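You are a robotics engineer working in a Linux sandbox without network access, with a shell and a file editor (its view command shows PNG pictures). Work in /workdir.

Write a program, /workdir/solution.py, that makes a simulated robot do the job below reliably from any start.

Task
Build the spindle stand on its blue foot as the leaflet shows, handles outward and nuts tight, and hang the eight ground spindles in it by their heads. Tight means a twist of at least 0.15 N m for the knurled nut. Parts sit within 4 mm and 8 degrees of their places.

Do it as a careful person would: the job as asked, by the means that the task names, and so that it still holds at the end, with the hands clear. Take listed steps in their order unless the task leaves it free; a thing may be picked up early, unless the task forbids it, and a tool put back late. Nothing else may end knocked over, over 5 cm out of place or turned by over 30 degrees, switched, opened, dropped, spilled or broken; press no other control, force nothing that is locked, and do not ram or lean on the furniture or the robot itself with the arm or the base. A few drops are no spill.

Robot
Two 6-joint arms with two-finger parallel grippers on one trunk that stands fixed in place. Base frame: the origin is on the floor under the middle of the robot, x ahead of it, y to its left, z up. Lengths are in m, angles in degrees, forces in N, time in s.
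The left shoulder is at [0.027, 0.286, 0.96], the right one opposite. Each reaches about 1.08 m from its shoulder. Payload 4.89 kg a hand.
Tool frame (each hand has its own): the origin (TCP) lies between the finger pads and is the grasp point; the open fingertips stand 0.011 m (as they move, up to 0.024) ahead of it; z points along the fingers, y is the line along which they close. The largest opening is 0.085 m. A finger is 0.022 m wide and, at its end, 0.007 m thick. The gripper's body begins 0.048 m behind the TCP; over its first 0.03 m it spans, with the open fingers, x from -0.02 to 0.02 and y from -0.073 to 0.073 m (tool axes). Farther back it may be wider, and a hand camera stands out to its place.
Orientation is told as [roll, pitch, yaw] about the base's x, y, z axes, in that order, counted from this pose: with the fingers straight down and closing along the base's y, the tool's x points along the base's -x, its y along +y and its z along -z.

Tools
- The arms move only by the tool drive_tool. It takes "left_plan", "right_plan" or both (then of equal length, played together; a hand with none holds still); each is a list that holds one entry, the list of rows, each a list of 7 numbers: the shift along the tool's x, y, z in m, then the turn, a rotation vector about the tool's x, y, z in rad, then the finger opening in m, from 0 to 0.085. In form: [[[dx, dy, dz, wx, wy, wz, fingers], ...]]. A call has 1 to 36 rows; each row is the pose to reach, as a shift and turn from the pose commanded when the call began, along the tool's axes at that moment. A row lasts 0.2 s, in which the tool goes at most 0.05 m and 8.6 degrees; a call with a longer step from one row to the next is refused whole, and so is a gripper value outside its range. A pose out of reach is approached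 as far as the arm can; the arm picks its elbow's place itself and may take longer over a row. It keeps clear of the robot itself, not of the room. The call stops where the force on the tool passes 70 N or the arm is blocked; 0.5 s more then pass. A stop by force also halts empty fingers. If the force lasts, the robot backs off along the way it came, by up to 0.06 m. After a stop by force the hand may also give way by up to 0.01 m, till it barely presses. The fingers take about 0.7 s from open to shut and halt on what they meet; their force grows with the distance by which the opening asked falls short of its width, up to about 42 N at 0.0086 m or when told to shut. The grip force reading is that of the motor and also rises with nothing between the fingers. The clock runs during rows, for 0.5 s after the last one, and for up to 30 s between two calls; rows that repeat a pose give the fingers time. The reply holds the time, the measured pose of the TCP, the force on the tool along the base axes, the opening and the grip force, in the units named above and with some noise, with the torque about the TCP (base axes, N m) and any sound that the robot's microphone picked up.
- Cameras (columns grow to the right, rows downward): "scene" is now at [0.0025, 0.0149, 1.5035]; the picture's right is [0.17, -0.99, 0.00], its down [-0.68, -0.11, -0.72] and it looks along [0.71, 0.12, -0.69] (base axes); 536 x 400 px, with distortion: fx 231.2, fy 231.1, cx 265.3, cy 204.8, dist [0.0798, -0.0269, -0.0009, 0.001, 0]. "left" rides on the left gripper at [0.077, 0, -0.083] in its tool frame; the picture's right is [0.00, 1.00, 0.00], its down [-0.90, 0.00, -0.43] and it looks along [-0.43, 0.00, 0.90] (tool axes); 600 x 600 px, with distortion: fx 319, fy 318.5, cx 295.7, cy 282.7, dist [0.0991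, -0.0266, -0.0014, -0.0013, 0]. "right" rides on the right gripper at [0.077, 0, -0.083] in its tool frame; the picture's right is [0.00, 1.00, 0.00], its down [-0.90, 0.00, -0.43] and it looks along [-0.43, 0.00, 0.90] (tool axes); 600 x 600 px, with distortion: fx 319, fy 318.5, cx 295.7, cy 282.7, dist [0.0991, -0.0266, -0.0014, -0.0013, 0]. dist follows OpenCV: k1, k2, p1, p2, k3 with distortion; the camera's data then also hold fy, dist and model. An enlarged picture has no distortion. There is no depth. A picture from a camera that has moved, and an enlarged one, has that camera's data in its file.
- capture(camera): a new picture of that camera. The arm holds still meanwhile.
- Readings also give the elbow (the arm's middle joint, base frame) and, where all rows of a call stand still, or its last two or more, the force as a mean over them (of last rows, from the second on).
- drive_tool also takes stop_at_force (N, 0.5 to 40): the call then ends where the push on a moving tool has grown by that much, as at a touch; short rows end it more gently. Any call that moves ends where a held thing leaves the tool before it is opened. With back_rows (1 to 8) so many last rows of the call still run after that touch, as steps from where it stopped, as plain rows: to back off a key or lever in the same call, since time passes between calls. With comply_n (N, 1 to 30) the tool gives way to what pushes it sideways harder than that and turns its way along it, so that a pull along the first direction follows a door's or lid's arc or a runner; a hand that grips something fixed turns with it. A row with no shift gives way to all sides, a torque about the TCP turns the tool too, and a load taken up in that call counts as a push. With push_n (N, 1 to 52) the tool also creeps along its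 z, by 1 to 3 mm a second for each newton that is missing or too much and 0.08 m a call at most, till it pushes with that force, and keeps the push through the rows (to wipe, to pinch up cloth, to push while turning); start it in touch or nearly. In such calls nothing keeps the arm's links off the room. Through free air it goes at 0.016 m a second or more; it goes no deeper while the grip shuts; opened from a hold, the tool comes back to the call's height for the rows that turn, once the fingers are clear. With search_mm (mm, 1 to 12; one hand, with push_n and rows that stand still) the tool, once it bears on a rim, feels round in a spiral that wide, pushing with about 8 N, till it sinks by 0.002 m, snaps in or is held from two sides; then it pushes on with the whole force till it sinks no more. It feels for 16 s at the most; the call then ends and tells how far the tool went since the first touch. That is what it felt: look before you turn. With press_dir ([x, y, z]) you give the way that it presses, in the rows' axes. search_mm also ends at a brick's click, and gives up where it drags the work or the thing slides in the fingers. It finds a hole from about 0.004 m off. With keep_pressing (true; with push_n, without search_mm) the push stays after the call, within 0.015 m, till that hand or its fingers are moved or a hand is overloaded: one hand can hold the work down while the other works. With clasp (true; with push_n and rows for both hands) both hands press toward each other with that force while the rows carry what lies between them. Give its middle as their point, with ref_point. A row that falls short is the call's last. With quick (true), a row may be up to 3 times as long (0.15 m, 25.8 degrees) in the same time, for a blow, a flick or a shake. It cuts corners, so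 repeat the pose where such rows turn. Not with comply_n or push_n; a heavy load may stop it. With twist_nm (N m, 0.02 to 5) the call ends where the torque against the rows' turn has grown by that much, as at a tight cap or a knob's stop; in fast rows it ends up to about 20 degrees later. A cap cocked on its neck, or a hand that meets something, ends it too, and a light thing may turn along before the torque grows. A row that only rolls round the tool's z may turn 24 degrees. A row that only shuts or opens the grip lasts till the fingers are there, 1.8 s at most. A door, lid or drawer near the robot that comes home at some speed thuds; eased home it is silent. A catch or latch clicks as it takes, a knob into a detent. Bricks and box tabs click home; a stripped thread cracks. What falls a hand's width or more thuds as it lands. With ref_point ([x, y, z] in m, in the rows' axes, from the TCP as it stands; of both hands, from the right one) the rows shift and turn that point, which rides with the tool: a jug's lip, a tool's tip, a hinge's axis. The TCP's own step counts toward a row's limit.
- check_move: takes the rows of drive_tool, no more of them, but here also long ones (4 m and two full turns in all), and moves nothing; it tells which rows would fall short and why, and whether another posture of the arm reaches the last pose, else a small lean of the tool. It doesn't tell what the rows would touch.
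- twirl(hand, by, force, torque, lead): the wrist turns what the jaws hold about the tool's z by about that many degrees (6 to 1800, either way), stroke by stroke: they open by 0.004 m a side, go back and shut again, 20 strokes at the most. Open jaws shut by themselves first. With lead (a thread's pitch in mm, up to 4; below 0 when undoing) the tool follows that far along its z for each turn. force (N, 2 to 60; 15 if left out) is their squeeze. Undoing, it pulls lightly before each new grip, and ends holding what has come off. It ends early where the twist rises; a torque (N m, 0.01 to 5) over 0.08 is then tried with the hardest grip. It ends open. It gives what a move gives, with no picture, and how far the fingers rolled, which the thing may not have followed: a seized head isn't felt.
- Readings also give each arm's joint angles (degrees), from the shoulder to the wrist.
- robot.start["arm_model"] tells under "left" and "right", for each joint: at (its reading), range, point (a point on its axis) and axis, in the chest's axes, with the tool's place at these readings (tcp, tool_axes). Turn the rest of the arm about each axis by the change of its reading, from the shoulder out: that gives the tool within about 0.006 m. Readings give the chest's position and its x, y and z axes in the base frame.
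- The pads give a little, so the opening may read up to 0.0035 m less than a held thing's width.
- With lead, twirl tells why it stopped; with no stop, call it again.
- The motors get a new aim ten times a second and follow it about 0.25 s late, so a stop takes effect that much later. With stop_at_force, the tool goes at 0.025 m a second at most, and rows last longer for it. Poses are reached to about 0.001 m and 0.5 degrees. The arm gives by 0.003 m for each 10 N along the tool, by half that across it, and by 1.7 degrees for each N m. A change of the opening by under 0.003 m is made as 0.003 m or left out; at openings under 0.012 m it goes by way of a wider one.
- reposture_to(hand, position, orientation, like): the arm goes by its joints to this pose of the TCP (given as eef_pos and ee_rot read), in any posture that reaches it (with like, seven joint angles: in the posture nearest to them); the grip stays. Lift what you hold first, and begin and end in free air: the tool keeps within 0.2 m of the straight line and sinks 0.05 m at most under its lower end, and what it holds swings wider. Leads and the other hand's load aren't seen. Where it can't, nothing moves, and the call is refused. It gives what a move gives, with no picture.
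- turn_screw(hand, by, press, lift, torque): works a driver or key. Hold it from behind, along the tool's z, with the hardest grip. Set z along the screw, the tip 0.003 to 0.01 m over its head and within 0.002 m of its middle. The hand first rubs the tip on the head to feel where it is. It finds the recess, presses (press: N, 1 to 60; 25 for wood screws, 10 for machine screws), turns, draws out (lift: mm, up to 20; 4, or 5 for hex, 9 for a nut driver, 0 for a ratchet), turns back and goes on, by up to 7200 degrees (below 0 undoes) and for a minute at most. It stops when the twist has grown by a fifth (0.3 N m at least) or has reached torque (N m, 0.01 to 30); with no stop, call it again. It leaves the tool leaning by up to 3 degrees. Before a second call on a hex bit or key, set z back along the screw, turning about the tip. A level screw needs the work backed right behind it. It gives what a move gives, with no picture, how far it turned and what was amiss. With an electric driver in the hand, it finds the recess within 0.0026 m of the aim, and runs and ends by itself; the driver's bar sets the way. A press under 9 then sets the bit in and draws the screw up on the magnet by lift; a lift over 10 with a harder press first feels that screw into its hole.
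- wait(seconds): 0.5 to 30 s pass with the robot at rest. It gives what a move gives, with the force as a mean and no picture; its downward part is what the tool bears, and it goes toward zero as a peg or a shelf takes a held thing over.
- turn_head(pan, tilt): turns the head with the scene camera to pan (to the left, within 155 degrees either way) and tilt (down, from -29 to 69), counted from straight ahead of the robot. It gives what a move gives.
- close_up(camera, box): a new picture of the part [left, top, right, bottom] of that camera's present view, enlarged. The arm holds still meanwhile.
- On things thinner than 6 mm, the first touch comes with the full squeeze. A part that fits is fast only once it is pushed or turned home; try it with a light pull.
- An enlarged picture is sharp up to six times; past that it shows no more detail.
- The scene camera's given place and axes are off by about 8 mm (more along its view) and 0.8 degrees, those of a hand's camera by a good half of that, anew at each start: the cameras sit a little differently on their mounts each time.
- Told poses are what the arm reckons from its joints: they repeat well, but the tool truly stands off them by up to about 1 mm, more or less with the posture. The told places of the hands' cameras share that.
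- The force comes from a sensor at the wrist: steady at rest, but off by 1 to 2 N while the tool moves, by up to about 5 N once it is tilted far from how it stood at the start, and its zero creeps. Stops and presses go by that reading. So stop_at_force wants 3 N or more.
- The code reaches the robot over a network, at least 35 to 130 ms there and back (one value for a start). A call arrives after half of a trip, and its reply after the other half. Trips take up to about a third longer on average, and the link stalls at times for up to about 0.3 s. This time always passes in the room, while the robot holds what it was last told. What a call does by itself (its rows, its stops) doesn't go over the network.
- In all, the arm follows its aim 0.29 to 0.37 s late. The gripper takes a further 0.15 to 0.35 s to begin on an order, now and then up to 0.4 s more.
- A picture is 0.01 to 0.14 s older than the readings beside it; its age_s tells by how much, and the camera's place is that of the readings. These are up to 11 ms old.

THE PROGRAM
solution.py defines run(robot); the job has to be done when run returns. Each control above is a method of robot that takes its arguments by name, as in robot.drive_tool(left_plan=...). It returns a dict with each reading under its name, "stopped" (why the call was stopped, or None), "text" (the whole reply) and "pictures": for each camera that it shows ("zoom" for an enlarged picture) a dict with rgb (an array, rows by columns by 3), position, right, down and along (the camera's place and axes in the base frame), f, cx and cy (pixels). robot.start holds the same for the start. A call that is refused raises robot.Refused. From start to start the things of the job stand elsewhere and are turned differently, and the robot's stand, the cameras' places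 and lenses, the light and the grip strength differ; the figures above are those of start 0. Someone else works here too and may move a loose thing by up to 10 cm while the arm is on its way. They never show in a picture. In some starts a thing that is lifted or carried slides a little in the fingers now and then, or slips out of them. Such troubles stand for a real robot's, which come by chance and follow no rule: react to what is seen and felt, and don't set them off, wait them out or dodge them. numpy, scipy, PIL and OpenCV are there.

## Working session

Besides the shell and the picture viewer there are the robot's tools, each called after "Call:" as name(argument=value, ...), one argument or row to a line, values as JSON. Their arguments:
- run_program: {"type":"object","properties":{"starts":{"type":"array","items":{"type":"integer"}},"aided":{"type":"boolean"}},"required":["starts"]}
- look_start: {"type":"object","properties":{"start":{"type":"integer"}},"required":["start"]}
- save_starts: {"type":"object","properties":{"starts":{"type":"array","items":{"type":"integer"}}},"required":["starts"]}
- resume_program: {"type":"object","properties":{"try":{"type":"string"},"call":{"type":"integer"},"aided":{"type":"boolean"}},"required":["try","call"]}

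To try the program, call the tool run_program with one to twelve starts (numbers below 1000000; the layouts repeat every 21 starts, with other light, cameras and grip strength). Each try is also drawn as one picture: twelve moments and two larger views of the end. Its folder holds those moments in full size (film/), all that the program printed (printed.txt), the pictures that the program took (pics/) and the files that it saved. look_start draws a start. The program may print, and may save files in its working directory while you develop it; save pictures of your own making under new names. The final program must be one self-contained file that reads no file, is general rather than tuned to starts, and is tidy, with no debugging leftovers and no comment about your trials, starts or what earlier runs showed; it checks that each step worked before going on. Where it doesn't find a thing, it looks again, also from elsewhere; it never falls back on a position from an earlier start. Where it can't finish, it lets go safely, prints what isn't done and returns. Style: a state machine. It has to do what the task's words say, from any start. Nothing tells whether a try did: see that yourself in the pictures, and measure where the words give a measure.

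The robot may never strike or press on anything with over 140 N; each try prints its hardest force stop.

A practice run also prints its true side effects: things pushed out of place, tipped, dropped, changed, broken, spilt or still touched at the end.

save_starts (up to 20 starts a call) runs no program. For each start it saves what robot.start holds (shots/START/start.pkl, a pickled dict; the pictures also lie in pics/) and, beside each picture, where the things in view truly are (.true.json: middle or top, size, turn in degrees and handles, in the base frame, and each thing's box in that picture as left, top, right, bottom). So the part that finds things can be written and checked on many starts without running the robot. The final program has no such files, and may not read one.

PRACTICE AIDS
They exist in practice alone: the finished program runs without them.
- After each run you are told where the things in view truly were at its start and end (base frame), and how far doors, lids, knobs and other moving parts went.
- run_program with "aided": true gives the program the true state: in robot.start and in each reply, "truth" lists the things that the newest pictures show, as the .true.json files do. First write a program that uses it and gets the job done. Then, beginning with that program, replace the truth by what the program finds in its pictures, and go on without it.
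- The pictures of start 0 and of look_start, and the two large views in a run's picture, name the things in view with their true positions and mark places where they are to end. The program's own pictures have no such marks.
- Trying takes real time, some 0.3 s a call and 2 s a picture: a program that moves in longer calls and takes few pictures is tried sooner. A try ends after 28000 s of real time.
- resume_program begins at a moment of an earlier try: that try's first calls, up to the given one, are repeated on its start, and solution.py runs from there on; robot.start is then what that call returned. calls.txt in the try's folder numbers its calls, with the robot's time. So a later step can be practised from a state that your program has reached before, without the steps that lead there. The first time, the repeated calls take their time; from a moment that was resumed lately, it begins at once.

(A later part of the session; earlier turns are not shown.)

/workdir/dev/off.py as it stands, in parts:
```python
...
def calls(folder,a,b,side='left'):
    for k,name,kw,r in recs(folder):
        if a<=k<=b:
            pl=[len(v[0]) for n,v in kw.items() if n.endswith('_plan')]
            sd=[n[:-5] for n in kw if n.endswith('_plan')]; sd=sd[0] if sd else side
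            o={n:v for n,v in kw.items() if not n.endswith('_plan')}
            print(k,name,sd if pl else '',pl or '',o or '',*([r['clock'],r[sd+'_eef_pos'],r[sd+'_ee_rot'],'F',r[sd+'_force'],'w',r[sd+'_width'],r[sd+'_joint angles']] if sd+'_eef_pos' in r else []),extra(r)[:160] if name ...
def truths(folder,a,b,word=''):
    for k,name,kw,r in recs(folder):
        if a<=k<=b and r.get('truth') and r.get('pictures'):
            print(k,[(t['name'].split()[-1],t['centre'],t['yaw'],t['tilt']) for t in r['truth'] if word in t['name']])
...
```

Call:
run_program(
  starts=[50,45,1,2,3,5,6,7,8,9,10,11],
  aided=true,
)

```text
start 50: the program ran to its end; ended at 1332 s after 517 calls; force stops 0; side effects: none; picture: runs/028_start50/film.png
truly, at the start (base frame, m): stand foot middle [0.832, 0.227, 0.757], turned -160.0 degrees; hole plate middle [0.9, 0.572, 0.775], turned -86.0 degrees; lifting handle middle [0.716, 0.672, 0.754], turned 88.0 degrees; lifting handle middle [0.75, 0.491, 0.754], turned -86.0 degrees; stand leg middle [0.765, 0.01, 0.83], turned -90.0 degrees; stand leg middle [0.765, -0.05, 0.83], turned -90.0 degrees; stand leg middle [0.765, -0.11, 0.83], turned -90.0 degrees; stand leg middle [0.765, -0.17, 0.83], turned -90.0 degrees; ground spindle middle [0.885, 0.032, 0.772], turned -90.0 degrees; ground spindle middle [0.885, 0.0, 0.772], turned -90.0 degrees; ground spindle middle [0.885, -0.032, 0.772], turned -90.0 degrees; ground spindle middle [0.885, -0.064, 0.772], turned -90.0 degrees; ground spindle middle [0.885, -0.096, 0.772], turned -90.0 degrees; ground spindle middle [0.885, -0.128, 0.772], turned -90.0 degrees; ground spindle middle [0.885, -0.16, 0.772], turned -90.0 degrees; ground spindle middle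 [0.885, -0.192, 0.772], turned -90.0 degrees
truly, at the end (base frame, m): stand foot middle [0.739, 0.232, 0.757], turned -90.0 degrees; hole plate middle [0.738, 0.232, 0.877], turned -90.0 degrees; lifting handle middle [0.738, 0.122, 0.884], turned -91.0 degrees; lifting handle middle [0.739, 0.343, 0.884], turned 90.0 degrees; stand leg middle [0.689, 0.328, 0.824], turned -2.0 degrees; stand leg middle [0.688, 0.138, 0.824], turned -90.0 degrees; ground spindle middle [0.885, 0.032, 0.772], turned -90.0 degrees; ground spindle middle [0.885, 0.0, 0.772], turned -90.0 degrees; ground spindle middle [0.885, -0.032, 0.772], turned -90.0 degrees; ground spindle middle [0.885, -0.064, 0.772], turned -90.0 degrees; ground spindle middle [0.885, -0.096, 0.772], turned -90.0 degrees; ground spindle middle [0.885, -0.128, 0.772], turned -90.0 degrees; ground spindle middle [0.885, -0.16, 0.772], turned -90.0 degrees; ground spindle middle [0.885, -0.192, 0.772], turned -90.0 degrees; knurled nut middle [0.789, 0.327, 0.897], turned 141.0 degrees; knurled nut middle [0.788, 0.137, 0.897], turned 89.0 degrees

start 45: the program ran to its end; ended at 1218 s after 484 calls; force stops 0; side effects: none; picture: runs/028_start45/film.png
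truly, at the start (base frame, m): stand foot middle [0.75, 0.158, 0.757], turned 154.0 degrees; hole plate middle [0.885, 0.483, 0.775], turned -92.0 degrees; lifting handle middle [0.71, 0.598, 0.754], turned 57.0 degrees; lifting handle middle [0.735, 0.383, 0.754], turned 123.0 degrees; stand leg middle [0.715, -0.04, 0.83], turned -90.0 degrees; stand leg middle [0.715, -0.1, 0.83], turned -90.0 degrees; stand leg middle [0.715, -0.16, 0.83], turned -90.0 degrees; stand leg middle [0.715, -0.22, 0.83], turned -90.0 degrees; ground spindle middle [0.835, -0.018, 0.772], turned -90.0 degrees; ground spindle middle [0.835, -0.05, 0.772], turned -90.0 degrees; ground spindle middle [0.835, -0.082, 0.772], turned -90.0 degrees; ground spindle middle [0.835, -0.114, 0.772], turned -90.0 degrees; ground spindle middle [0.835, -0.146, 0.772], turned -90.0 degrees; ground spindle middle [0.835, -0.178, 0.772], turned -90.0 degrees; ground spindle middle [0.835, -0.21, 0.772], turned -90.0 degrees; ground spindle middle [0.835, -0.242, 0.772], turned -90.0 degrees
truly, at the end (base frame, m): stand foot middle [0.71, 0.169, 0.757], turned 92.0 degrees; hole plate middle [0.71, 0.169, 0.877], turned -87.0 degrees; lifting handle middle [0.705, 0.279, 0.884], turned 92.0 degrees; lifting handle middle [0.715, 0.058, 0.884], turned -87.0 degrees; stand leg middle [0.657, 0.261, 0.824], turned 2.0 degrees; stand leg middle [0.664, 0.072, 0.824], turned -88.0 degrees; ground spindle middle [0.835, -0.018, 0.772], turned -90.0 degrees; ground spindle middle [0.835, -0.05, 0.772], turned -90.0 degrees; ground spindle middle [0.835, -0.082, 0.772], turned -90.0 degrees; ground spindle middle [0.835, -0.114, 0.772], turned -90.0 degrees; ground spindle middle [0.835, -0.146, 0.772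], turned -90.0 degrees; ground spindle middle [0.835, -0.178, 0.772], turned -90.0 degrees; ground spindle middle [0.835, -0.21, 0.772], turned -90.0 degrees; ground spindle middle [0.835, -0.242, 0.772], turned -90.0 degrees; knurled nut middle [0.756, 0.265, 0.897], turned 53.0 degrees; knurled nut middle [0.764, 0.076, 0.897], turned 64.0 degrees

start 1: the program ran to its end; ended at 562 s after 397 calls; force stops 0; side effects: none; picture: runs/028_start1/film.png
truly, at the start (base frame, m): stand foot middle [0.782, 0.113, 0.757], turned 154.0 degrees; hole plate middle [0.846, 0.438, 0.775], turned -86.0 degrees; lifting handle middle [0.637, 0.563, 0.754], turned -140.0 degrees; lifting handle middle [0.714, 0.402, 0.754], turned -82.0 degrees; stand leg middle [0.715, -0.09, 0.83], turned -90.0 degrees; stand leg middle [0.715, -0.15, 0.83], turned -90.0 degrees; stand leg middle [0.715, -0.21, 0.83], turned -90.0 degrees; stand leg middle [0.715, -0.27, 0.83], turned -90.0 degrees; ground spindle middle [0.835, -0.068, 0.772], turned -90.0 degrees; ground spindle middle [0.835, -0.1, 0.772], turned -90.0 degrees; ground spindle middle [0.835, -0.132, 0.772], turned -90.0 degrees; ground spindle middle [0.835, -0.164, 0.772], turned -90.0 degrees; ground spindle middle [0.835, -0.196, 0.772], turned -90.0 degrees; ground spindle middle [0.835, -0.228, 0.772], turned -90.0 degrees; ground spindle middle [0.835, -0.26, 0.772], turned -90.0 degrees; ground spindle middle [0.835, -0.292, 0.772], turned -90.0 degrees
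truly, at the end (base frame, m): stand foot middle [0.704, 0.13, 0.757], turned 90.0 degrees; hole plate middle [0.783, 0.275, 0.771], turned -84.0 degrees; lifting handle middle [0.636, 0.563, 0.754], turned -140.0 degrees; lifting handle middle [0.699, 0.135, 0.762], turned -114.0 degrees; stand leg middle [0.759, 0.118, 0.764], turned 4.0 degrees; stand leg middle [0.701, -0.006, 0.761], turned 161.0 degrees; stand leg middle [0.63, -0.021, 0.758], turned 177.0 degrees; stand leg middle [0.823, -0.053, 0.769], turned 90.0 degrees; ground spindle middle [0.847, -0.053, 0.766], turned -126.0 degrees; ground spindle middle [0.835, -0.1, 0.772], turned -90.0 degrees; ground spindle middle [0.835, -0.132, 0.772], turned -90.0 degrees; ground spindle middle [0.835, -0.164, 0.772], turned -90.0 degrees; ground spindle middle [0.835, -0.196, 0.772], turned -90.0 degrees; ground spindle middle [0.835, -0.228, 0.772], turned -90.0 degrees; ground spindle middle [0.835, -0.26, 0.772], turned -90.0 degrees; ground spindle middle [0.835, -0.292, 0.772], turned -90.0 degrees

start 2: the program ran to its end; ended at 513 s after 343 calls; force stops 0; side effects: rack handle on the floor; picture: runs/028_start2/film.png
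truly, at the start (base frame, m): stand foot middle [0.805, 0.167, 0.757], turned 117.0 degrees; hole plate middle [0.881, 0.471, 0.775], turned -90.0 degrees; lifting handle middle [0.695, 0.621, 0.753], turned 175.0 degrees; lifting handle middle [0.726, 0.401, 0.754], turned -90.0 degrees; stand leg middle [0.794, -0.057, 0.83], turned -93.0 degrees; stand leg middle [0.792, -0.116, 0.83], turned -93.0 degrees; stand leg middle [0.789, -0.176, 0.83], turned -93.0 degrees; stand leg middle [0.786, -0.236, 0.83], turned -93.0 degrees; ground spindle middle [0.915, -0.04, 0.772], turned -93.0 degrees; ground spindle middle [0.914, -0.072, 0.772], turned -93.0 degrees; ground spindle middle [0.912, -0.104, 0.772], turned -93.0 degrees; ground spindle middle [0.911, -0.136, 0.772], turned -93.0 degrees; ground spindle middle [0.909, -0.168, 0.772], turned -93.0 degrees; ground spindle middle [0.908, -0.2, 0.772], turned -93.0 degrees; ground spindle middle [0.906, -0.232, 0.772], turned -93.0 degrees; ground spindle middle [0.905, -0.264, 0.772], turned -93.0 degrees
truly, at the end (base frame, m): stand foot middle [0.736, 0.372, 0.757], turned 89.0 degrees; hole plate middle [0.915, 0.628, 0.775], turned -74.0 degrees; lifting handle middle [0.752, 0.421, 0.748], turned -89.0 degrees; stand leg middle [0.795, 0.2, 0.83], turned -91.0 degrees; stand leg middle [0.794, 0.14, 0.83], turned -91.0 degrees; stand leg middle [0.793, 0.084, 0.83], turned -91.0 degrees; stand leg middle [0.787, 0.059, 0.855], turned -93.0 degrees; ground spindle middle [0.916, 0.22, 0.772], turned -91.0 degrees; ground spindle middle [0.915, 0.188, 0.772], turned -91.0 degrees; ground spindle middle [0.914, 0.156, 0.772], turned -91.0 degrees; ground spindle middle [0.913, 0.124, 0.772], turned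 -91.0 degrees; ground spindle middle [0.913, 0.092, 0.772], turned -91.0 degrees; ground spindle middle [0.912, 0.06, 0.772], turned -91.0 degrees; ground spindle middle [0.911, 0.028, 0.772], turned -91.0 degrees; ground spindle middle [0.911, -0.004, 0.772], turned -91.0 degrees; knurled nut middle [0.652, 0.112, 0.751], turned 99.0 degrees

start 3: the program ran to its end; ended at 509 s after 329 calls; force stops 1, the hardest at 72 N; side effects: none; picture: runs/028_start3/film.png
truly, at the start (base frame, m): stand foot middle [0.75, 0.158, 0.757], turned 154.0 degrees; hole plate middle [0.885, 0.483, 0.775], turned -92.0 degrees; lifting handle middle [0.71, 0.598, 0.754], turned 57.0 degrees; lifting handle middle [0.735, 0.383, 0.754], turned 123.0 degrees; stand leg middle [0.715, -0.04, 0.83], turned -90.0 degrees; stand leg middle [0.715, -0.1, 0.83], turned -90.0 degrees; stand leg middle [0.715, -0.16, 0.83], turned -90.0 degrees; stand leg middle [0.715, -0.22, 0.83], turned -90.0 degrees; ground spindle middle [0.835, -0.018, 0.772], turned -90.0 degrees; ground spindle middle [0.835, -0.05, 0.772], turned -90.0 degrees; ground spindle middle [0.835, -0.082, 0.772], turned -90.0 degrees; ground spindle middle [0.835, -0.114, 0.772], turned -90.0 degrees; ground spindle middle [0.835, -0.146, 0.772], turned -90.0 degrees; ground spindle middle [0.835, -0.178, 0.772], turned -90.0 degrees; ground spindle middle [0.835, -0.21, 0.772], turned -90.0 degrees; ground spindle middle [0.835, -0.242, 0.772], turned -90.0 degrees
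truly, at the end (base frame, m): stand foot middle [0.712, 0.193, 0.757], turned 88.0 degrees; hole plate middle [0.798, 0.327, 0.776], turned -83.0 degrees; lifting handle middle [0.702, 0.429, 0.754], turned 0.0 degrees; lifting handle middle [0.736, 0.382, 0.754], turned 123.0 degrees; stand leg middle [0.722, 0.022, 0.83], turned -92.0 degrees; stand leg middle [0.72, -0.038, 0.83], turned -92.0 degrees; stand leg middle [0.718, -0.094, 0.83], turned -92.0 degrees; stand leg middle [0.723, -0.119, 0.855], turned -88.0 degrees; ground spindle middle [0.844, 0.04, 0.772], turned -92.0 degrees; ground spindle middle [0.842, 0.008, 0.772], turned -92.0 degrees; ground spindle middle [0.84, -0.024, 0.772], turned -92.0 degrees; ground spindle middle [0.839, -0.055, 0.772], turned -92.0 degrees; ground spindle middle [0.838, -0.087, 0.772], turned -92.0 degrees; ground spindle middle [0.837, -0.119, 0.772], turned -92.0 degrees; ground spindle middle [0.835, -0.151, 0.772], turned -92.0 degrees; ground spindle middle [0.833, -0.183, 0.772], turned -92.0 degrees

start 5: the program ran to its end; ended at 543 s after 360 calls; force stops 0; side effects: none; picture: runs/028_start5/film.png
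truly, at the start (base frame, m): stand foot middle [0.824, 0.244, 0.757], turned 16.0 degrees; hole plate middle [0.894, 0.516, 0.775], turned -94.0 degrees; lifting handle middle [0.667, 0.63, 0.753], turned -6.0 degrees; lifting handle middle [0.787, 0.509, 0.754], turned 177.0 degrees; stand leg middle [0.765, 0.01, 0.83], turned -90.0 degrees; stand leg middle [0.765, -0.05, 0.83], turned -90.0 degrees; stand leg middle [0.765, -0.11, 0.83], turned -90.0 degrees; stand leg middle [0.765, -0.17, 0.83], turned -90.0 degrees; ground spindle middle [0.885, 0.032, 0.772], turned -90.0 degrees; ground spindle middle [0.885, 0.0, 0.772], turned -90.0 degrees; ground spindle middle [0.885, -0.032, 0.772], turned -90.0 degrees; ground spindle middle [0.885, -0.064, 0.772], turned -90.0 degrees; ground spindle middle [0.885, -0.096, 0.772], turned -90.0 degrees; ground spindle middle [0.885, -0.128, 0.772], turned -90.0 degrees; ground spindle middle [0.885, -0.16, 0.772], turned -90.0 degrees; ground spindle middle [0.885, -0.192, 0.772], turned -90.0 degrees
truly, at the end (base frame, m): stand foot middle [0.74, 0.221, 0.757], turned 90.0 degrees; hole plate middle [0.834, 0.384, 0.776], turned -89.0 degrees; lifting handle middle [0.649, 0.52, 0.75], turned -5.0 degrees; lifting handle middle [0.787, 0.509, 0.754], turned 177.0 degrees; stand leg middle [0.754, 0.134, 0.757], turned 90.0 degrees; stand leg middle [0.786, 0.209, 0.764], turned -1.0 degrees; stand leg middle [0.763, -0.144, 0.843], turned -90.0 degrees; stand leg middle [0.764, -0.175, 0.83], turned -90.0 degrees; ground spindle middle [0.884, 0.032, 0.772], turned -90.0 degrees; ground spindle middle [0.884, 0.0, 0.772], turned -90.0 degrees; ground spindle middle [0.884, -0.032, 0.772], turned -90.0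 degrees; ground spindle middle [0.884, -0.064, 0.772], turned -90.0 degrees; ground spindle middle [0.884, -0.096, 0.772], turned -90.0 degrees; ground spindle middle [0.884, -0.128, 0.772], turned -90.0 degrees; ground spindle middle [0.884, -0.16, 0.772], turned -90.0 degrees; ground spindle middle [0.884, -0.192, 0.772], turned -90.0 degrees

start 6: the program ran to its end; ended at 532 s after 336 calls; force stops 0; side effects: none; picture: runs/028_start6/film.png
truly, at the start (base frame, m): stand foot middle [0.696, 0.176, 0.757], turned 176.0 degrees; hole plate middle [0.787, 0.529, 0.775], turned -88.0 degrees; lifting handle middle [0.675, 0.611, 0.754], turned 36.0 degrees; lifting handle middle [0.637, 0.37, 0.752], turned 7.0 degrees; stand leg middle [0.709, 0.005, 0.83], turned -92.0 degrees; stand leg middle [0.708, -0.055, 0.83], turned -92.0 degrees; stand leg middle [0.706, -0.115, 0.83], turned -92.0 degrees; stand leg middle [0.704, -0.175, 0.83], turned -92.0 degrees; ground spindle middle [0.83, 0.024, 0.772], turned -92.0 degrees; ground spindle middle [0.829, -0.008, 0.772], turned -92.0 degrees; ground spindle middle [0.828, -0.04, 0.772], turned -92.0 degrees; ground spindle middle [0.827, -0.072, 0.772], turned -92.0 degrees; ground spindle middle [0.826, -0.104, 0.772], turned -92.0 degrees; ground spindle middle [0.826, -0.136, 0.772], turned -92.0 degrees; ground spindle middle [0.825, -0.168, 0.772], turned -92.0 degrees; ground spindle middle [0.824, -0.2, 0.772], turned -92.0 degrees
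truly, at the end (base frame, m): stand foot middle [0.707, 0.198, 0.757], turned 90.0 degrees; hole plate middle [0.844, 0.313, 0.792], turned -22.0 degrees; lifting handle middle [0.696, 0.16, 0.748], turned -56.0 degrees; lifting handle middle [0.626, 0.365, 0.752], turned 7.0 degrees; stand leg middle [0.757, 0.292, 0.824], turned 0.0 degrees; stand leg middle [0.758, 0.103, 0.824], turned 0.0 degrees; stand leg middle [0.657, 0.293, 0.824], turned 0.0 degrees; stand leg middle [0.658, 0.103, 0.824], turned -90.0 degrees; ground spindle middle [0.83, 0.024, 0.772], turned -92.0 degrees; ground spindle middle [0.829, -0.008, 0.772], turned -92.0 degrees; ground spindle middle [0.828, -0.04, 0.772], turned -92.0 degrees; ground spindle middle [0.827, -0.072, 0.772], turned -92.0 degrees; ground spindle middle [0.826, -0.104, 0.772], turned -92.0 degrees; ground spindle middle [0.825, -0.136, 0.772], turned -92.0 degrees; ground spindle middle [0.824, -0.168, 0.772], turned -92.0 degrees; ground spindle middle [0.824, -0.2, 0.772], turned -92.0 degrees

start 7: the program ran to its end; ended at 688 s after 476 calls; force stops 0; side effects: none; picture: runs/028_start7/film.png
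truly, at the start (base frame, m): stand foot middle [0.878, 0.189, 0.757], turned -93.0 degrees; hole plate middle [0.9, 0.506, 0.775], turned -95.0 degrees; lifting handle middle [0.738, 0.618, 0.754], turned 49.0 degrees; lifting handle middle [0.727, 0.38, 0.754], turned -16.0 degrees; stand leg middle [0.759, -0.032, 0.83], turned -83.0 degrees; stand leg middle [0.766, -0.091, 0.83], turned -83.0 degrees; stand leg middle [0.773, -0.151, 0.83], turned -83.0 degrees; stand leg middle [0.78, -0.21, 0.83], turned -83.0 degrees; ground spindle middle [0.875, 0.004, 0.772], turned -83.0 degrees; ground spindle middle [0.879, -0.027, 0.772], turned -83.0 degrees; ground spindle middle [0.883, -0.059, 0.772], turned -83.0 degrees; ground spindle middle [0.887, -0.091, 0.772], turned -83.0 degrees; ground spindle middle [0.89, -0.123, 0.772], turned -83.0 degrees; ground spindle middle [0.894, -0.155, 0.772], turned -83.0 degrees; ground spindle middle [0.898, -0.186, 0.772], turned -83.0 degrees; ground spindle middle [0.902, -0.218, 0.772], turned -83.0 degrees
truly, at the end (base frame, m): stand foot middle [0.745, 0.176, 0.757], turned -89.0 degrees; hole plate middle [0.915, 0.339, 0.751], turned -62.0 degrees; lifting handle middle [0.74, 0.478, 0.758], turned 19.0 degrees; lifting handle middle [0.728, 0.38, 0.754], turned -16.0 degrees; stand leg middle [0.872, 0.188, 0.755], turned 100.0 degrees; stand leg middle [0.794, 0.272, 0.824], turned 1.0 degrees; stand leg middle [0.796, 0.082, 0.824], turned 1.0 degrees; stand leg middle [0.694, 0.27, 0.824], turned -89.0 degrees; ground spindle middle [0.874, 0.004, 0.772], turned -83.0 degrees; ground spindle middle [0.878, -0.027, 0.772], turned -83.0 degrees; ground spindle middle [0.882, -0.059, 0.772], turned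 -83.0 degrees; ground spindle middle [0.885, -0.091, 0.772], turned -83.0 degrees; ground spindle middle [0.889, -0.123, 0.772], turned -83.0 degrees; ground spindle middle [0.893, -0.154, 0.772], turned -83.0 degrees; ground spindle middle [0.897, -0.186, 0.772], turned -83.0 degrees; ground spindle middle [0.901, -0.218, 0.772], turned -83.0 degrees
#82 SEAT_LEG: the left arm was stopped: stopped in row 15 (left hand): the held thing left the tool; the commanded
#223 FETCH_LEG: no leg was found
#248 FETCH_LEG: no leg was found
#273 FETCH_LEG: no leg was found
#298 FETCH_LEG: no leg was found
#323 FETCH_LEG: no leg was found
#348 FETCH_LEG: no leg was found
#348 Not done: 1 x leg, 1 x plate, 2 x handle, 4 x nut, 8 x spindle

start 8: the program ran to its end; ended at 831 s after 552 calls; force stops 0; side effects: none; picture: runs/028_start8/film.png
truly, at the start (base frame, m): stand foot middle [0.832, 0.227, 0.757], turned -160.0 degrees; hole plate middle [0.9, 0.572, 0.775], turned -86.0 degrees; lifting handle middle [0.716, 0.672, 0.754], turned 88.0 degrees; lifting handle middle [0.75, 0.491, 0.754], turned -86.0 degrees; stand leg middle [0.765, 0.01, 0.83], turned -90.0 degrees; stand leg middle [0.765, -0.05, 0.83], turned -90.0 degrees; stand leg middle [0.765, -0.11, 0.83], turned -90.0 degrees; stand leg middle [0.765, -0.17, 0.83], turned -90.0 degrees; ground spindle middle [0.885, 0.032, 0.772], turned -90.0 degrees; ground spindle middle [0.885, 0.0, 0.772], turned -90.0 degrees; ground spindle middle [0.885, -0.032, 0.772], turned -90.0 degrees; ground spindle middle [0.885, -0.064, 0.772], turned -90.0 degrees; ground spindle middle [0.885, -0.096, 0.772], turned -90.0 degrees; ground spindle middle [0.885, -0.128, 0.772], turned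 -90.0 degrees; ground spindle middle [0.885, -0.16, 0.772], turned -90.0 degrees; ground spindle middle [0.885, -0.192, 0.772], turned -90.0 degrees
truly, at the end (base frame, m): stand foot middle [0.742, 0.239, 0.757], turned -90.0 degrees; hole plate middle [0.741, 0.239, 0.877], turned -90.0 degrees; lifting handle middle [0.717, 0.656, 0.754], turned 82.0 degrees; lifting handle middle [0.749, 0.492, 0.754], turned -86.0 degrees; stand leg middle [0.792, 0.333, 0.824], turned 0.0 degrees; stand leg middle [0.791, 0.143, 0.824], turned 0.0 degrees; stand leg middle [0.692, 0.334, 0.824], turned 0.0 degrees; stand leg middle [0.691, 0.144, 0.824], turned -91.0 degrees; ground spindle middle [0.774, 0.311, 0.884], turned -2.0 degrees; ground spindle middle [0.785, -0.012, 0.755], turned 0.0 degrees; ground spindle middle [0.865, -0.021, 0.774], turned 117.0 degrees; ground spindle middle [0.876, -0.059, 0.775], turned -80.0 degrees; ground spindle middle [0.885, -0.096, 0.772], turned -90.0 degrees; ground spindle middle [0.885, -0.128, 0.772], turned -90.0 degrees; ground spindle middle [0.885, -0.16, 0.772], turned -90.0 degrees; ground spindle middle [0.885, -0.192, 0.772], turned -90.0 degrees

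start 9: the program ran to its end; ended at 937 s after 629 calls; force stops 0; side effects: none; picture: runs/028_start9/film.png
truly, at the start (base frame, m): stand foot middle [0.744, 0.143, 0.757], turned 6.0 degrees; hole plate middle [0.85, 0.442, 0.775], turned -86.0 degrees; lifting handle middle [0.699, 0.466, 0.754], turned 76.0 degrees; lifting handle middle [0.7, 0.361, 0.754], turned -86.0 degrees; stand leg middle [0.727, -0.079, 0.83], turned -82.0 degrees; stand leg middle [0.735, -0.138, 0.83], turned -82.0 degrees; stand leg middle [0.744, -0.197, 0.83], turned -82.0 degrees; stand leg middle [0.752, -0.257, 0.83], turned -82.0 degrees; ground spindle middle [0.843, -0.04, 0.772], turned -82.0 degrees; ground spindle middle [0.847, -0.071, 0.772], turned -82.0 degrees; ground spindle middle [0.852, -0.103, 0.772], turned -82.0 degrees; ground spindle middle [0.856, -0.135, 0.772], turned -82.0 degrees; ground spindle middle [0.861, -0.166, 0.772], turned -82.0 degrees; ground spindle middle [0.865, -0.198, 0.772], turned -82.0 degrees; ground spindle middle [0.87, -0.23, 0.772], turned -82.0 degrees; ground spindle middle [0.874, -0.261, 0.772], turned -82.0 degrees
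truly, at the end (base frame, m): stand foot middle [0.739, 0.134, 0.757], turned 90.0 degrees; hole plate middle [0.74, 0.135, 0.877], turned -90.0 degrees; lifting handle middle [0.731, 0.231, 0.884], turned -11.0 degrees; lifting handle middle [0.715, 0.268, 0.756], turned -90.0 degrees; stand leg middle [0.79, 0.229, 0.824], turned 0.0 degrees; stand leg middle [0.789, 0.04, 0.824], turned 0.0 degrees; stand leg middle [0.69, 0.229, 0.824], turned 0.0 degrees; stand leg middle [0.689, 0.039, 0.824], turned -90.0 degrees; ground spindle middle [0.761, 0.188, 0.836], turned 11.0 degrees; ground spindle middle [0.968, 0.234, 0.782], turned -176.0 degrees; ground spindle middle [0.746, -0.087, 0.755], turned -173.0 degrees; ground spindle middle [0.78, -0.034, 0.762], turned -30.0 degrees; ground spindle middle [0.864, -0.199, 0.772], turned -82.0 degrees; ground spindle middle [0.869, -0.231, 0.772], turned -82.0 degrees; ground spindle middle [0.874, -0.262, 0.772], turned -82.0 degrees; knurled nut middle [0.612, -0.086, 0.751], turned 98.0 degrees
#127 FETCH_LEG: the leg is no longer where it was

start 10: the program ran to its end; ended at 1040 s after 706 calls; force stops 0; side effects: none; picture: runs/028_start10/film.png
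truly, at the start (base frame, m): stand foot middle [0.755, 0.131, 0.757], turned -87.0 degrees; hole plate middle [0.824, 0.461, 0.775], turned -88.0 degrees; lifting handle middle [0.614, 0.505, 0.754], turned 143.0 degrees; lifting handle middle [0.671, 0.351, 0.754], turned -82.0 degrees; stand leg middle [0.663, -0.093, 0.83], turned -93.0 degrees; stand leg middle [0.659, -0.153, 0.83], turned -93.0 degrees; stand leg middle [0.656, -0.213, 0.83], turned -93.0 degrees; stand leg middle [0.653, -0.273, 0.83], turned -93.0 degrees; ground spindle middle [0.784, -0.077, 0.772], turned -93.0 degrees; ground spindle middle [0.782, -0.109, 0.772], turned -93.0 degrees; ground spindle middle [0.78, -0.141, 0.772], turned -93.0 degrees; ground spindle middle [0.779, -0.173, 0.772], turned -93.0 degrees; ground spindle middle [0.777, -0.205, 0.772], turned -93.0 degrees; ground spindle middle [0.775, -0.237, 0.772], turned -93.0 degrees; ground spindle middle [0.774, -0.269, 0.772], turned -93.0 degrees; ground spindle middle [0.772, -0.301, 0.772], turned -93.0 degrees
truly, at the end (base frame, m): stand foot middle [0.663, 0.136, 0.757], turned -90.0 degrees; hole plate middle [0.662, 0.136, 0.877], turned -89.0 degrees; lifting handle middle [0.594, 0.318, 0.756], turned 32.0 degrees; lifting handle middle [0.67, 0.356, 0.754], turned -83.0 degrees; stand leg middle [0.713, 0.042, 0.824], turned 0.0 degrees; stand leg middle [0.612, 0.231, 0.824], turned 0.0 degrees; stand leg middle [0.613, 0.041, 0.824], turned -90.0 degrees; ground spindle middle [0.775, -0.054, 0.763], turned 111.0 degrees; ground spindle middle [0.733, -0.049, 0.753], turned -31.0 degrees; ground spindle middle [0.692, -0.064, 0.756], turned 174.0 degrees; ground spindle middle [0.754, 0.01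, 0.752], turned -52.0 degrees; ground spindle middle [0.722, -0.03, 0.759], turned -2.0 degrees; ground spindle middle [0.756, 0.018, 0.758], turned 144.0 degrees; ground spindle middle [0.773, -0.27, 0.772], turned -93.0 degrees; ground spindle middle [0.772, -0.302, 0.772], turned -93.0 degrees; knurled nut middle [0.593, -0.05, 0.758], turned -110.0 degrees

start 11: the program ran to its end; ended at 723 s after 558 calls; force stops 0; side effects: none; picture: runs/028_start11/film.png
truly, at the start (base frame, m): stand foot middle [0.83, 0.255, 0.757], turned -22.0 degrees; hole plate middle [0.891, 0.575, 0.775], turned -93.0 degrees; lifting handle middle [0.728, 0.707, 0.754], turned 10.0 degrees; lifting handle middle [0.736, 0.557, 0.754], turned -33.0 degrees; stand leg middle [0.765, 0.06, 0.83], turned -90.0 degrees; stand leg middle [0.765, 0.0, 0.83], turned -90.0 degrees; stand leg middle [0.765, -0.06, 0.83], turned -90.0 degrees; stand leg middle [0.765, -0.12, 0.83], turned -90.0 degrees; ground spindle middle [0.885, 0.082, 0.772], turned -90.0 degrees; ground spindle middle [0.885, 0.05, 0.772], turned -90.0 degrees; ground spindle middle [0.885, 0.018, 0.772], turned -90.0 degrees; ground spindle middle [0.885, -0.014, 0.772], turned -90.0 degrees; ground spindle middle [0.885, -0.046, 0.772], turned -90.0 degrees; ground spindle middle [0.885, -0.078, 0.772], turned -90.0 degrees; ground spindle middle [0.885, -0.11, 0.772], turned -90.0 degrees; ground spindle middle [0.885, -0.142, 0.772], turned -90.0 degrees
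truly, at the end (base frame, m): stand foot middle [0.672, 0.509, 0.757], turned -99.0 degrees; hole plate middle [0.922, 0.799, 0.775], turned -126.0 degrees; lifting handle middle [0.857, 0.999, 0.754], turned -23.0 degrees; lifting handle middle [0.786, 0.573, 0.756], turned -142.0 degrees; stand leg middle [0.737, 0.595, 0.824], turned -9.0 degrees; stand leg middle [0.706, 0.407, 0.824], turned -9.0 degrees; stand leg middle [0.689, 0.433, 0.756], turned -99.0 degrees; stand leg middle [0.709, 0.141, 0.83], turned -81.0 degrees; ground spindle middle [0.793, 0.36, 0.772], turned -81.0 degrees; ground spindle middle [0.798, 0.328, 0.772], turned -81.0 degrees; ground spindle middle [0.804, 0.297, 0.772], turned -81.0 degrees; ground spindle middle [0.81, 0.265, 0.772], turned -81.0 degrees; ground spindle middle [0.815, 0.234, 0.772], turned -81.0 degrees; ground spindle middle [0.82, 0.202, 0.772], turned -81.0 degrees; ground spindle middle [0.825, 0.17, 0.772], turned -81.0 degrees; ground spindle middle [0.83, 0.139, 0.772], turned -81.0 degrees
#145 SEAT_LEG: the socket is no longer where it was
#157 RECOVER: the stand was not found
#167 RECOVER: the stand was not found
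#177 RECOVER: the stand was not found
#187 RECOVER: the stand was not found
#197 RECOVER: the stand was not found
#197 Not done: 2 x leg, 1 x plate, 2 x handle, 4 x nut, 8 x spindle
```

```bash
cd /workdir && grep -n -A32 "#1[01][0-9] FETCH_LEG\|#12[0-9] FETCH_LEG" runs/028_start11/log.txt | cut -c1-220 | head -60; python3 - <<'E'
exec(open('dev/off.py').read())
calls('028_start11',128,146)
E
```

```text
35:== #105 FETCH_LEG t=176 real=183 cpu=19
36-#108 leg [0.1494 0.0449 0.    ] 0.8148
37-== #112 SEAT_LEG t=189 real=193 cpu=19
38-#115 leg in hand 1.0 0.3117 0.7059
39-#117 hover [0.5358 0.066  0.    ] 1.0
40-#117 leg in hand 1.0 0.3335 0.7059
41-#122 down True [ 0.6715 -0.6032 -0.1899] [ 1.9 -4.  -1. ]
42-#123 touch [-1.6493 -0.7516 -0.0113] 0.6719 1.0
43-#129 down False [  0.2508   0.2561 -12.4684] [ 1.5 -2.7 -2.3]
44-#130 home [  0.784    0.3561 -29.9607] [ 0.6 -2.9  6.3]
45-#133 seated [ 0.0045  0.2769 -0.2137] 0.0825 0.963
46-== #133 FETCH_LEG t=215 real=220 cpu=19
47-#136 leg [-0.0724 -0.0542  0.    ] 0.9074
48-== #140 SEAT_LEG t=228 real=230 cpu=20
49-#143 leg in hand 24.0 0.2915 0.7647
50-#145 hover [-3.0284 -4.5053  0.    ] 0.2031
51-SEAT_LEG: the socket is no longer where it was
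52-== #145 RECOVER t=235 real=247 cpu=20
53-RECOVER: the stand was not found
54-== #157 RECOVER t=255 real=266 cpu=21
55-RECOVER: the stand was not found
56-== #167 RECOVER t=264 real=275 cpu=21
57-RECOVER: the stand was not found
58-== #177 RECOVER t=273 real=285 cpu=22
59-RECOVER: the stand was not found
60-== #187 RECOVER t=282 real=294 cpu=22
61-RECOVER: the stand was not found
62-== #197 GIVE_UP t=291 real=304 cpu=23
63-Not done: 2 x leg, 1 x plate, 2 x handle, 4 x nut, 8 x spindle
64-== #201 FINISH t=301 real=314 cpu=23
65-#206 ARMED handle left 5
66-== #206 FETCH_HANDLE t=313 real=321 cpu=23
67-#209 handle [0.7746 0.8813 0.7564] -66.0 0.8027
128 drive_tool left [2]  207.6 [0.7861, 0.1778, 0.8529] [0.2, -40.0, 0.0] F [2.3, -3.0, -2.3] w 0.0119 [10.6, 41.4, 0.0, 99.5, 180.3, 97.0, 8.1] 
129 drive_tool left [6] {'stop_at_force': 5} 209.5 [0.7859, 0.1775, 0.8373] [0.2, -40.0, 0.0] F [1.5, -2.7, -2.3] w 0.0119 [10.6, 43.0, 0.0, 99.5, 182.1, 97.0, 8.1] 
130 drive_tool left [7] {'stop_at_force': 10} 211.7 [0.7863, 0.1776, 0.8198] [0.2, -40.1, 0.0] F [0.6, -2.9, 6.3] w 0.0119 [10.6, 45.1, 0.0, 99.5, 184.2, 97.0, 8.1] 
131 drive_tool left [1]  213.6 [0.7863, 0.1776, 0.8197] [0.2, -40.1, 0.0] F [1.6, -3.6, -1.5] w 0.0347 [10.6, 45.0, 0.0, 99.4, 184.0, 97.0, 8.1] 
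132 drive_tool left [4]  215.1 [0.7476, 0.1765, 0.8614] [0.2, -40.1, 0.0] F [1.0, -2.2, -0.7] w 0.0347 [11.4, 37.4, 0.0, 105.9, 182.8, 97.5, 8.8] 
133 capture   {'camera': 'left'} 
134 check_move left [25]  every row is in reach
135 drive_tool left [25]  221.0 [0.7639, -0.0265, 0.8594] [0.1, -40.0, -89.9] F [-1.5, -1.7, -1.0] w 0.0347 [12.3, 49.0, 0.0, 73.7, 133.1, 51.2, -73.9] 
136 capture   {'camera': 'left'} 
137 drive_tool left [3]  222.4 [0.7637, -0.0298, 0.8567] [0.1, -40.0, -89.9] F [-1.6, -1.2, -1.7] w 0.0347 [12.6, 49.4, 0.0, 73.5, 133.5, 51.2, -73.5] 
138 drive_tool left [4] {'stop_at_force': 6} 224.9 [0.7644, -0.0562, 0.8251] [0.1, -40.0, -89.9] F [-2.3, -1.0, -1.8] w 0.0347 [14.5, 53.5, 0.0, 71.2, 136.8, 51.6, -71.1] 
139 drive_tool left [1]  226.3 [0.7644, -0.0562, 0.8251] [0.1, -40.0, -89.9] F [-3.2, -0.8, -1.3] w 0.0119 [14.5, 53.5, 0.0, 71.2, 136.7, 51.6, -71.1] 
140 drive_tool left [5]  228.0 [0.7647, -0.0562, 0.8652] [0.1, -40.0, -89.9] F [-1.8, -0.3, -2.1] w 0.0119 [14.5, 50.4, 0.0, 70.5, 132.9, 51.6, -71.1] 
141 check_move left [24]  every row is in reach
142 drive_tool left [24]  233.9 [0.6835, 0.3654, 0.9196] [0.4, -40.0, -0.1] F [2.4, -3.4, -1.7] w 0.0119 [-9.7, 20.0, 0.0, 124.2, 183.9, 84.1, -7.6] 
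143 capture   {'camera': 'left'} 
144 drive_tool left [4]  235.4 [0.6833, 0.3677, 0.8988] [-0.2, -40.1, 0.3] F [2.1, -3.0, -2.3] w 0.0119 [-10.2, 22.8, 0.0, 125.0, 187.4, 83.4, -7.6] 
145 capture   {'camera': 'left'} 
146 drive_tool left [5] {'stop_at_force': 20} 240.2 [0.684, 0.3675, 0.9983] [-0.2, -40.1, 0.3] F [2.0, -2.9, -2.4] w 0.0119 [-10.2, 10.7, 0.0, 120.4, 170.8, 83.4, -7.6] 
```

```bash
cd /workdir && for s in 2 3; do grep -A40 -m1 "ARMED" runs/028_start$s/log.txt | grep -v "wide\|close" | cut -c1-200 | head -36; echo; done
```

```text
#68 ARMED leg left 1
== #68 FETCH_LEG t=116 real=117 cpu=16
#73 legs [ 0.7894 -0.1481  0.7487] -2.7376 0.6111 [0.9259 0.9444 0.9444 0.963 ]
#76 leg [ 0.3187 -0.1615  0.    ] 0.9259
#80 INJECTED left [ 0.7944 -0.053   0.855 ]
#81 setback injected drop
== #82 FETCH_LEG t=148 real=143 cpu=18
#82 SURVEY leg
#104 ARMED leg left 13
== #104 FETCH_LEG t=173 real=166 cpu=18
#107 leg [-0.0173 -0.0244  0.    ] 0.2037
#107 setback the leg is no longer where it was
== #108 FETCH_LEG t=184 real=176 cpu=18
#108 SURVEY leg
#130 ARMED leg left 3
== #130 FETCH_LEG t=210 real=196 cpu=19
#133 leg [0.0599 0.0066 0.    ] 0.463
#134 setback the left arm fell short of its goal
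== #135 FETCH_LEG t=222 real=209 cpu=19
#135 SURVEY leg
#157 ARMED leg left 18
== #157 FETCH_LEG t=249 real=229 cpu=20
#160 leg [-0.0277 -0.0352  0.    ] 0.8148

#68 ARMED leg left 2
== #68 FETCH_LEG t=120 real=125 cpu=17
#73 legs [ 0.7142 -0.1289  0.7486] 0.2079 0.6235 [0.8889 0.9815 0.963  0.8889]
#76 leg [0.6778 0.0472 0.    ] 0.7963
#83 INJECTED left [ 0.7141 -0.0342  0.8649]
#84 setback injected drop
== #85 FETCH_LEG t=155 real=156 cpu=18
#85 SURVEY leg
#107 ARMED leg left 12
== #107 FETCH_LEG t=180 real=176 cpu=19
#110 leg [-0.2387  0.0428  0.    ] 0.2407
#110 setback the leg is no longer where it was
== #111 FETCH_LEG t=191 real=185 cpu=19
#111 SURVEY leg
#133 ARMED leg left 8
== #133 FETCH_LEG t=217 real=205 cpu=19
#136 leg [ 0.0231 -0.0076  0.    ] 0.537
#139 setback the left arm was stopped: stopped in row 3 (left hand): the force on the tool passed its limit at 72 N (the readings are from after the stop); the commanded pose is now the measured one
== #140 FETCH_LEG t=231 real=219 cpu=19
#140 SURVEY leg
#162 ARMED leg left 9
== #162 FETCH_LEG t=257 real=239 cpu=20
#165 leg [-0.028   0.2948  0.    ] 0.9259
```

```bash
cd /workdir && grep -A14 "#157 ARMED" runs/028_start2/log.txt | grep -v "wide\|close" | cut -c1-200; python3 - <<'E'
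exec(open('dev/off.py').read())
calls('028_start2',158,170)
truths('028_start2',155,175,'leg')
calls('028_start3',163,175)
truths('028_start3',150,180,'leg')
E
grep -h "twirled\|pulled\|UNDO\|nut on stud" runs/028_start50/log.txt runs/028_start45/log.txt | cut -c1-260
```

```text
#157 ARMED leg left 18
== #157 FETCH_LEG t=249 real=229 cpu=20
#160 leg [-0.0277 -0.0352  0.    ] 0.8148
== #164 SEAT_LEG t=261 real=239 cpu=20
   [166 drive_tool] heard: thud, thud
#166 INJECTED left [0.7815 0.0549 0.8805]
#167 setback injected drop
== #168 SEAT_LEG t=273 real=287 cpu=20
#168 SURVEY leg
158 check_move left [21]  every row is in reach
159 drive_tool left [21]  254.0 [0.7517, -0.2366, 0.8581] [0.1, -40.1, -2.9] F [0.0, -1.6, 0.0] w 0.0352 [41.3, 65.1, 0.0, 47.5, 146.0, 113.6, 31.2] 
160 capture   {'camera': 'left'} 
161 drive_tool left [3]  255.4 [0.7537, -0.2363, 0.8558] [0.1, -40.1, -2.9] F [-0.1, -1.3, 0.1] w 0.0352 [41.2, 65.5, 0.0, 47.1, 146.0, 113.6, 31.1] 
162 drive_tool left [4] {'stop_at_force': 6} 258.0 [0.7797, -0.2371, 0.8246] [0.1, -40.1, -2.9] F [-0.4, -1.3, -0.1] w 0.0352 [40.1, 71.1, 0.0, 40.4, 145.3, 112.9, 30.1] 
163 drive_tool left [1]  259.5 [0.7797, -0.237, 0.8245] [0.2, -40.1, -3.0] F [-0.5, -1.0, -0.5] w 0.012 [40.1, 71.1, 0.0, 40.4, 145.3, 113.0, 30.1] 
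164 drive_tool left [5]  261.2 [0.7798, -0.237, 0.8645] [0.1, -40.1, -2.9] F [0.1, -1.2, -1.2] w 0.012 [40.1, 68.2, 0.0, 40.2, 142.2, 112.9, 30.1] 
165 check_move left [28]  every row is in reach
166 drive_tool left [17]  265.7 [0.7815, 0.0549, 0.8805] [-0.4, -38.5, -1.0] F [0.6, -9.0, -3.0] w 0.0336 [20.8, 42.9, 0.0, 88.9, 168.7, 101.7, 15.7] heard: thud, thud
167 wait   {'seconds': 1.5} 267.8 [0.7813, 0.0552, 0.8806] [-0.4, -38.5, -1.0] F [-0.1, -8.6, -3.1] w 0.0336 [20.8, 42.9, 0.0, 88.9, 168.8, 101.7, 15.7] 
168 drive_tool left [6] {'stop_at_force': 20} 273.3 [0.7824, 0.0568, 1.002] [-0.2, -38.5, -1.0] F [0.2, -1.4, -0.3] w 0.0336 [20.7, 33.6, 0.0, 84.2, 154.7, 101.9, 15.7] 
169 check_move left [16]  every row is in reach
170 drive_tool left [16]  277.4 [0.5182, 0.4787, 1.0995] [-0.1, 0.1, 0.1] F [0.5, 0.4, -0.1] w 0.0336 [-24.2, -6.4, 0.0, 102.3, 95.8, 89.9, -24.1] 
157 [('leg', [0.794, -0.057, 0.83], -91.0, 0), ('leg', [0.791, -0.117, 0.83], -92.0, 0), ('leg', [0.789, -0.176, 0.83], -93.0, 0), ('leg', [0.786, -0.236, 0.83], -93.0, 0)]
160 [('leg', [0.794, -0.057, 0.83], -91.0, 0), ('leg', [0.791, -0.117, 0.83], -92.0, 0), ('leg', [0.789, -0.176, 0.83], -93.0, 0), ('leg', [0.786, -0.236, 0.83], -93.0, 0)]
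173 [('leg', [0.795, 0.2, 0.83], -91.0, 0), ('leg', [0.794, 0.14, 0.83], -91.0, 0), ('leg', [0.793, 0.085, 0.83], -91.0, 4), ('leg', [0.787, 0.059, 0.855], -93.0, 0)]
163 check_move left [20]  every row is in reach
164 drive_tool left [20]  261.9 [0.6817, -0.2187, 0.858] [0.1, -40.1, 0.1] F [-0.3, 1.3, -3.0] w 0.0349 [44.2, 57.0, 0.0, 63.6, 151.7, 116.9, 36.8] 
165 capture   {'camera': 'left'} 
166 drive_tool left [3]  263.4 [0.6836, -0.2178, 0.8552] [0.1, -40.1, 0.1] F [-0.8, 2.2, -3.1] w 0.0349 [44.0, 57.3, 0.0, 63.5, 151.9, 116.8, 36.6] 
167 drive_tool left [2]  264.5 [0.6839, -0.2188, 0.8552] [0.1, -40.1, 0.1] F [-0.5, 1.8, -2.9] w 0.0351 [44.1, 57.5, 0.0, 63.2, 151.7, 116.8, 36.7] 
168 drive_tool left [3] {'stop_at_force': 6} 267.0 [0.7094, -0.2183, 0.8255] [0.1, -40.1, 0.1] F [-0.4, 1.9, -3.3] w 0.0349 [42.8, 62.0, 0.0, 59.0, 152.6, 116.1, 35.4] 
169 drive_tool left [1]  268.5 [0.7093, -0.2189, 0.8251] [-0.2, -40.1, 0.2] F [-0.6, -1.2, -3.0] w 0.012 [42.8, 61.9, 0.0, 59.1, 152.8, 115.9, 35.5] 
170 drive_tool left [5]  270.2 [0.7095, -0.2187, 0.8652] [0.1, -40.1, 0.1] F [-0.2, 1.5, -4.1] w 0.012 [42.8, 58.9, 0.0, 58.7, 149.2, 116.1, 35.4] 
171 check_move left [27]  every row is in reach
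172 drive_tool left [8]  273.0 [0.7169, -0.1255, 0.8776] [-0.3, -38.7, 0.8] F [-0.5, -6.3, -4.8] w 0.0332 [36.9, 49.8, 0.0, 74.6, 156.9, 112.3, 31.1] 
173 wait   {'seconds': 1.5} 275.1 [0.7169, -0.1255, 0.8776] [-0.2, -38.7, 0.8] F [-0.4, -6.8, -5.0] w 0.0332 [36.9, 49.8, 0.0, 74.6, 156.8, 112.3, 31.1] 
174 drive_tool left [6] {'stop_at_force': 20} 280.6 [0.7183, -0.1238, 0.9975] [0.1, -38.6, 0.7] F [0.0, 1.5, -3.3] w 0.034 [36.8, 41.9, 0.0, 69.6, 143.8, 112.4, 30.9] 
175 check_move left [19]  every row is in reach
151 [('leg', [0.715, -0.04, 0.83], -88.0, 0), ('leg', [0.715, -0.1, 0.83], -91.0, 0), ('leg', [0.715, -0.16, 0.83], -90.0, 0), ('leg', [0.715, -0.22, 0.83], -90.0, 0)]
156 [('leg', [0.715, -0.04, 0.83], -88.0, 0), ('leg', [0.715, -0.1, 0.83], -91.0, 0), ('leg', [0.715, -0.16, 0.83], -90.0, 0), ('leg', [0.715, -0.22, 0.83], -90.0, 0)]
159 [('leg', [0.715, -0.04, 0.83], -88.0, 0), ('leg', [0.715, -0.1, 0.83], -91.0, 0), ('leg', [0.715, -0.16, 0.83], -90.0, 0), ('leg', [0.715, -0.22, 0.83], -90.0, 0)]
162 [('leg', [0.715, -0.04, 0.83], -88.0, 0), ('leg', [0.715, -0.1, 0.83], -91.0, 0), ('leg', [0.715, -0.16, 0.83], -90.0, 0), ('leg', [0.715, -0.22, 0.83], -90.0, 0)]
165 [('leg', [0.715, -0.04, 0.83], -88.0, 0), ('leg', [0.715, -0.1, 0.83], -91.0, 0), ('leg', [0.715, -0.16, 0.83], -90.0, 0), ('leg', [0.715, -0.22, 0.83], -90.0, 0)]
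179 [('leg', [0.722, 0.022, 0.83], -92.0, 0), ('leg', [0.72, -0.038, 0.83], -92.0, 0), ('leg', [0.718, -0.093, 0.83], -92.0, 4), ('leg', [0.723, -0.119, 0.855], -88.0, 0)]
#319 twirled 1040.0 None
#320 twirled 900.0 None
#321 twirled 228.0 the twist at the wrist rose to the torque asked for
#326 nut on stud [ 0.0765 -0.0971  0.4513] 0.9342
#330 pulled 0.26 False 53.9008
#335 pulled 0.26 False 54.0
#340 pulled 0.17 True 19.3
#346 nut on stud [ 0.0711 -0.156   0.3801] 0.9474
#362 UNDO [[], (0.13, True, np.float64(11.3)), [], (0.15, True, np.float64(2.6)), [], (0.17, True, np.float64(1.7)), []]
#397 twirled 1040.0 None
#398 twirled 900.0 None
#399 twirled 202.0 the twist at the wrist rose to the torque asked for
#403 nut on stud [ 0.0308 -0.3553  0.3194] 0.9342
#407 pulled 0.26 False 53.4014
#412 pulled 0.26 False 53.699
#417 pulled 0.17 True 0.8
#422 nut on stud [-0.1546 -0.4723  0.5501] 0.9211
#438 UNDO [[], (0.13, True, np.float64(3.5)), [], (0.15, True, np.float64(1.6)), [], (0.17, True, np.float64(1.4)), []]
#473 twirled 1040.0 None
#474 twirled 900.0 None
#475 twirled 213.0 the twist at the wrist rose to the torque asked for
#480 nut on stud [-0.0698 -0.1944  0.1204] 0.9605
#484 pulled 0.26 False 53.6006
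#489 pulled 0.26 False 54.1001
#494 pulled 0.17 True 0.7142
#499 nut on stud [-0.1742  0.156   0.984 ] 0.9211
#515 UNDO [[], (0.13, True, np.float64(1.4)), [], (0.15, True, np.float64(1.1)), [], (0.17, True, np.float64(0.8)), []]
#299 twirled 1040.0 None
#300 twirled 900.0 None
#301 twirled 188.0 the twist at the wrist rose to the torque asked for
#305 nut on stud [0.0708 0.0254 0.4157] 0.9211
#310 pulled 0.26 False 53.9
#315 pulled 0.26 False 53.6003
#320 pulled 0.17 True 11.6004
#326 nut on stud [-0.0612 -0.4117  0.3025] 0.9737
#342 UNDO [[], (0.13, True, np.float64(0.6)), [], (0.15, True, np.float64(1.8)), [], (0.17, True, np.float64(19.3)), []]
#378 twirled 1040.0 None
#379 twirled 900.0 None
#380 twirled 203.0 the twist at the wrist rose to the torque asked for
#384 nut on stud [-0.3807 -0.1489 -1.1576] 0.9079
#388 pulled 0.26 True 50.6025
#394 nut on stud [-0.366  -0.1588 -1.0653] 0.9211
#410 UNDO [[], (0.13, True, np.float64(2.0)), [], (0.15, True, np.float64(11.2)), [], (0.17, True, np.float64(1.6)), []]
#445 twirled 1040.0 None
#446 twirled 900.0 None
#447 twirled 214.0 the twist at the wrist rose to the torque asked for
#451 nut on stud [-0.0323 -0.098   1.3435] 0.9605
#455 pulled 0.26 False 53.6004
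#460 pulled 0.26 True 23.3005
#466 nut on stud [ 0.0712 -0.0093  0.7562] 0.9342
#482 UNDO [[], (0.13, True, np.float64(10.2)), [], (0.15, True, np.float64(1.0)), [], (0.17, True, np.float64(1.1)), []]
```

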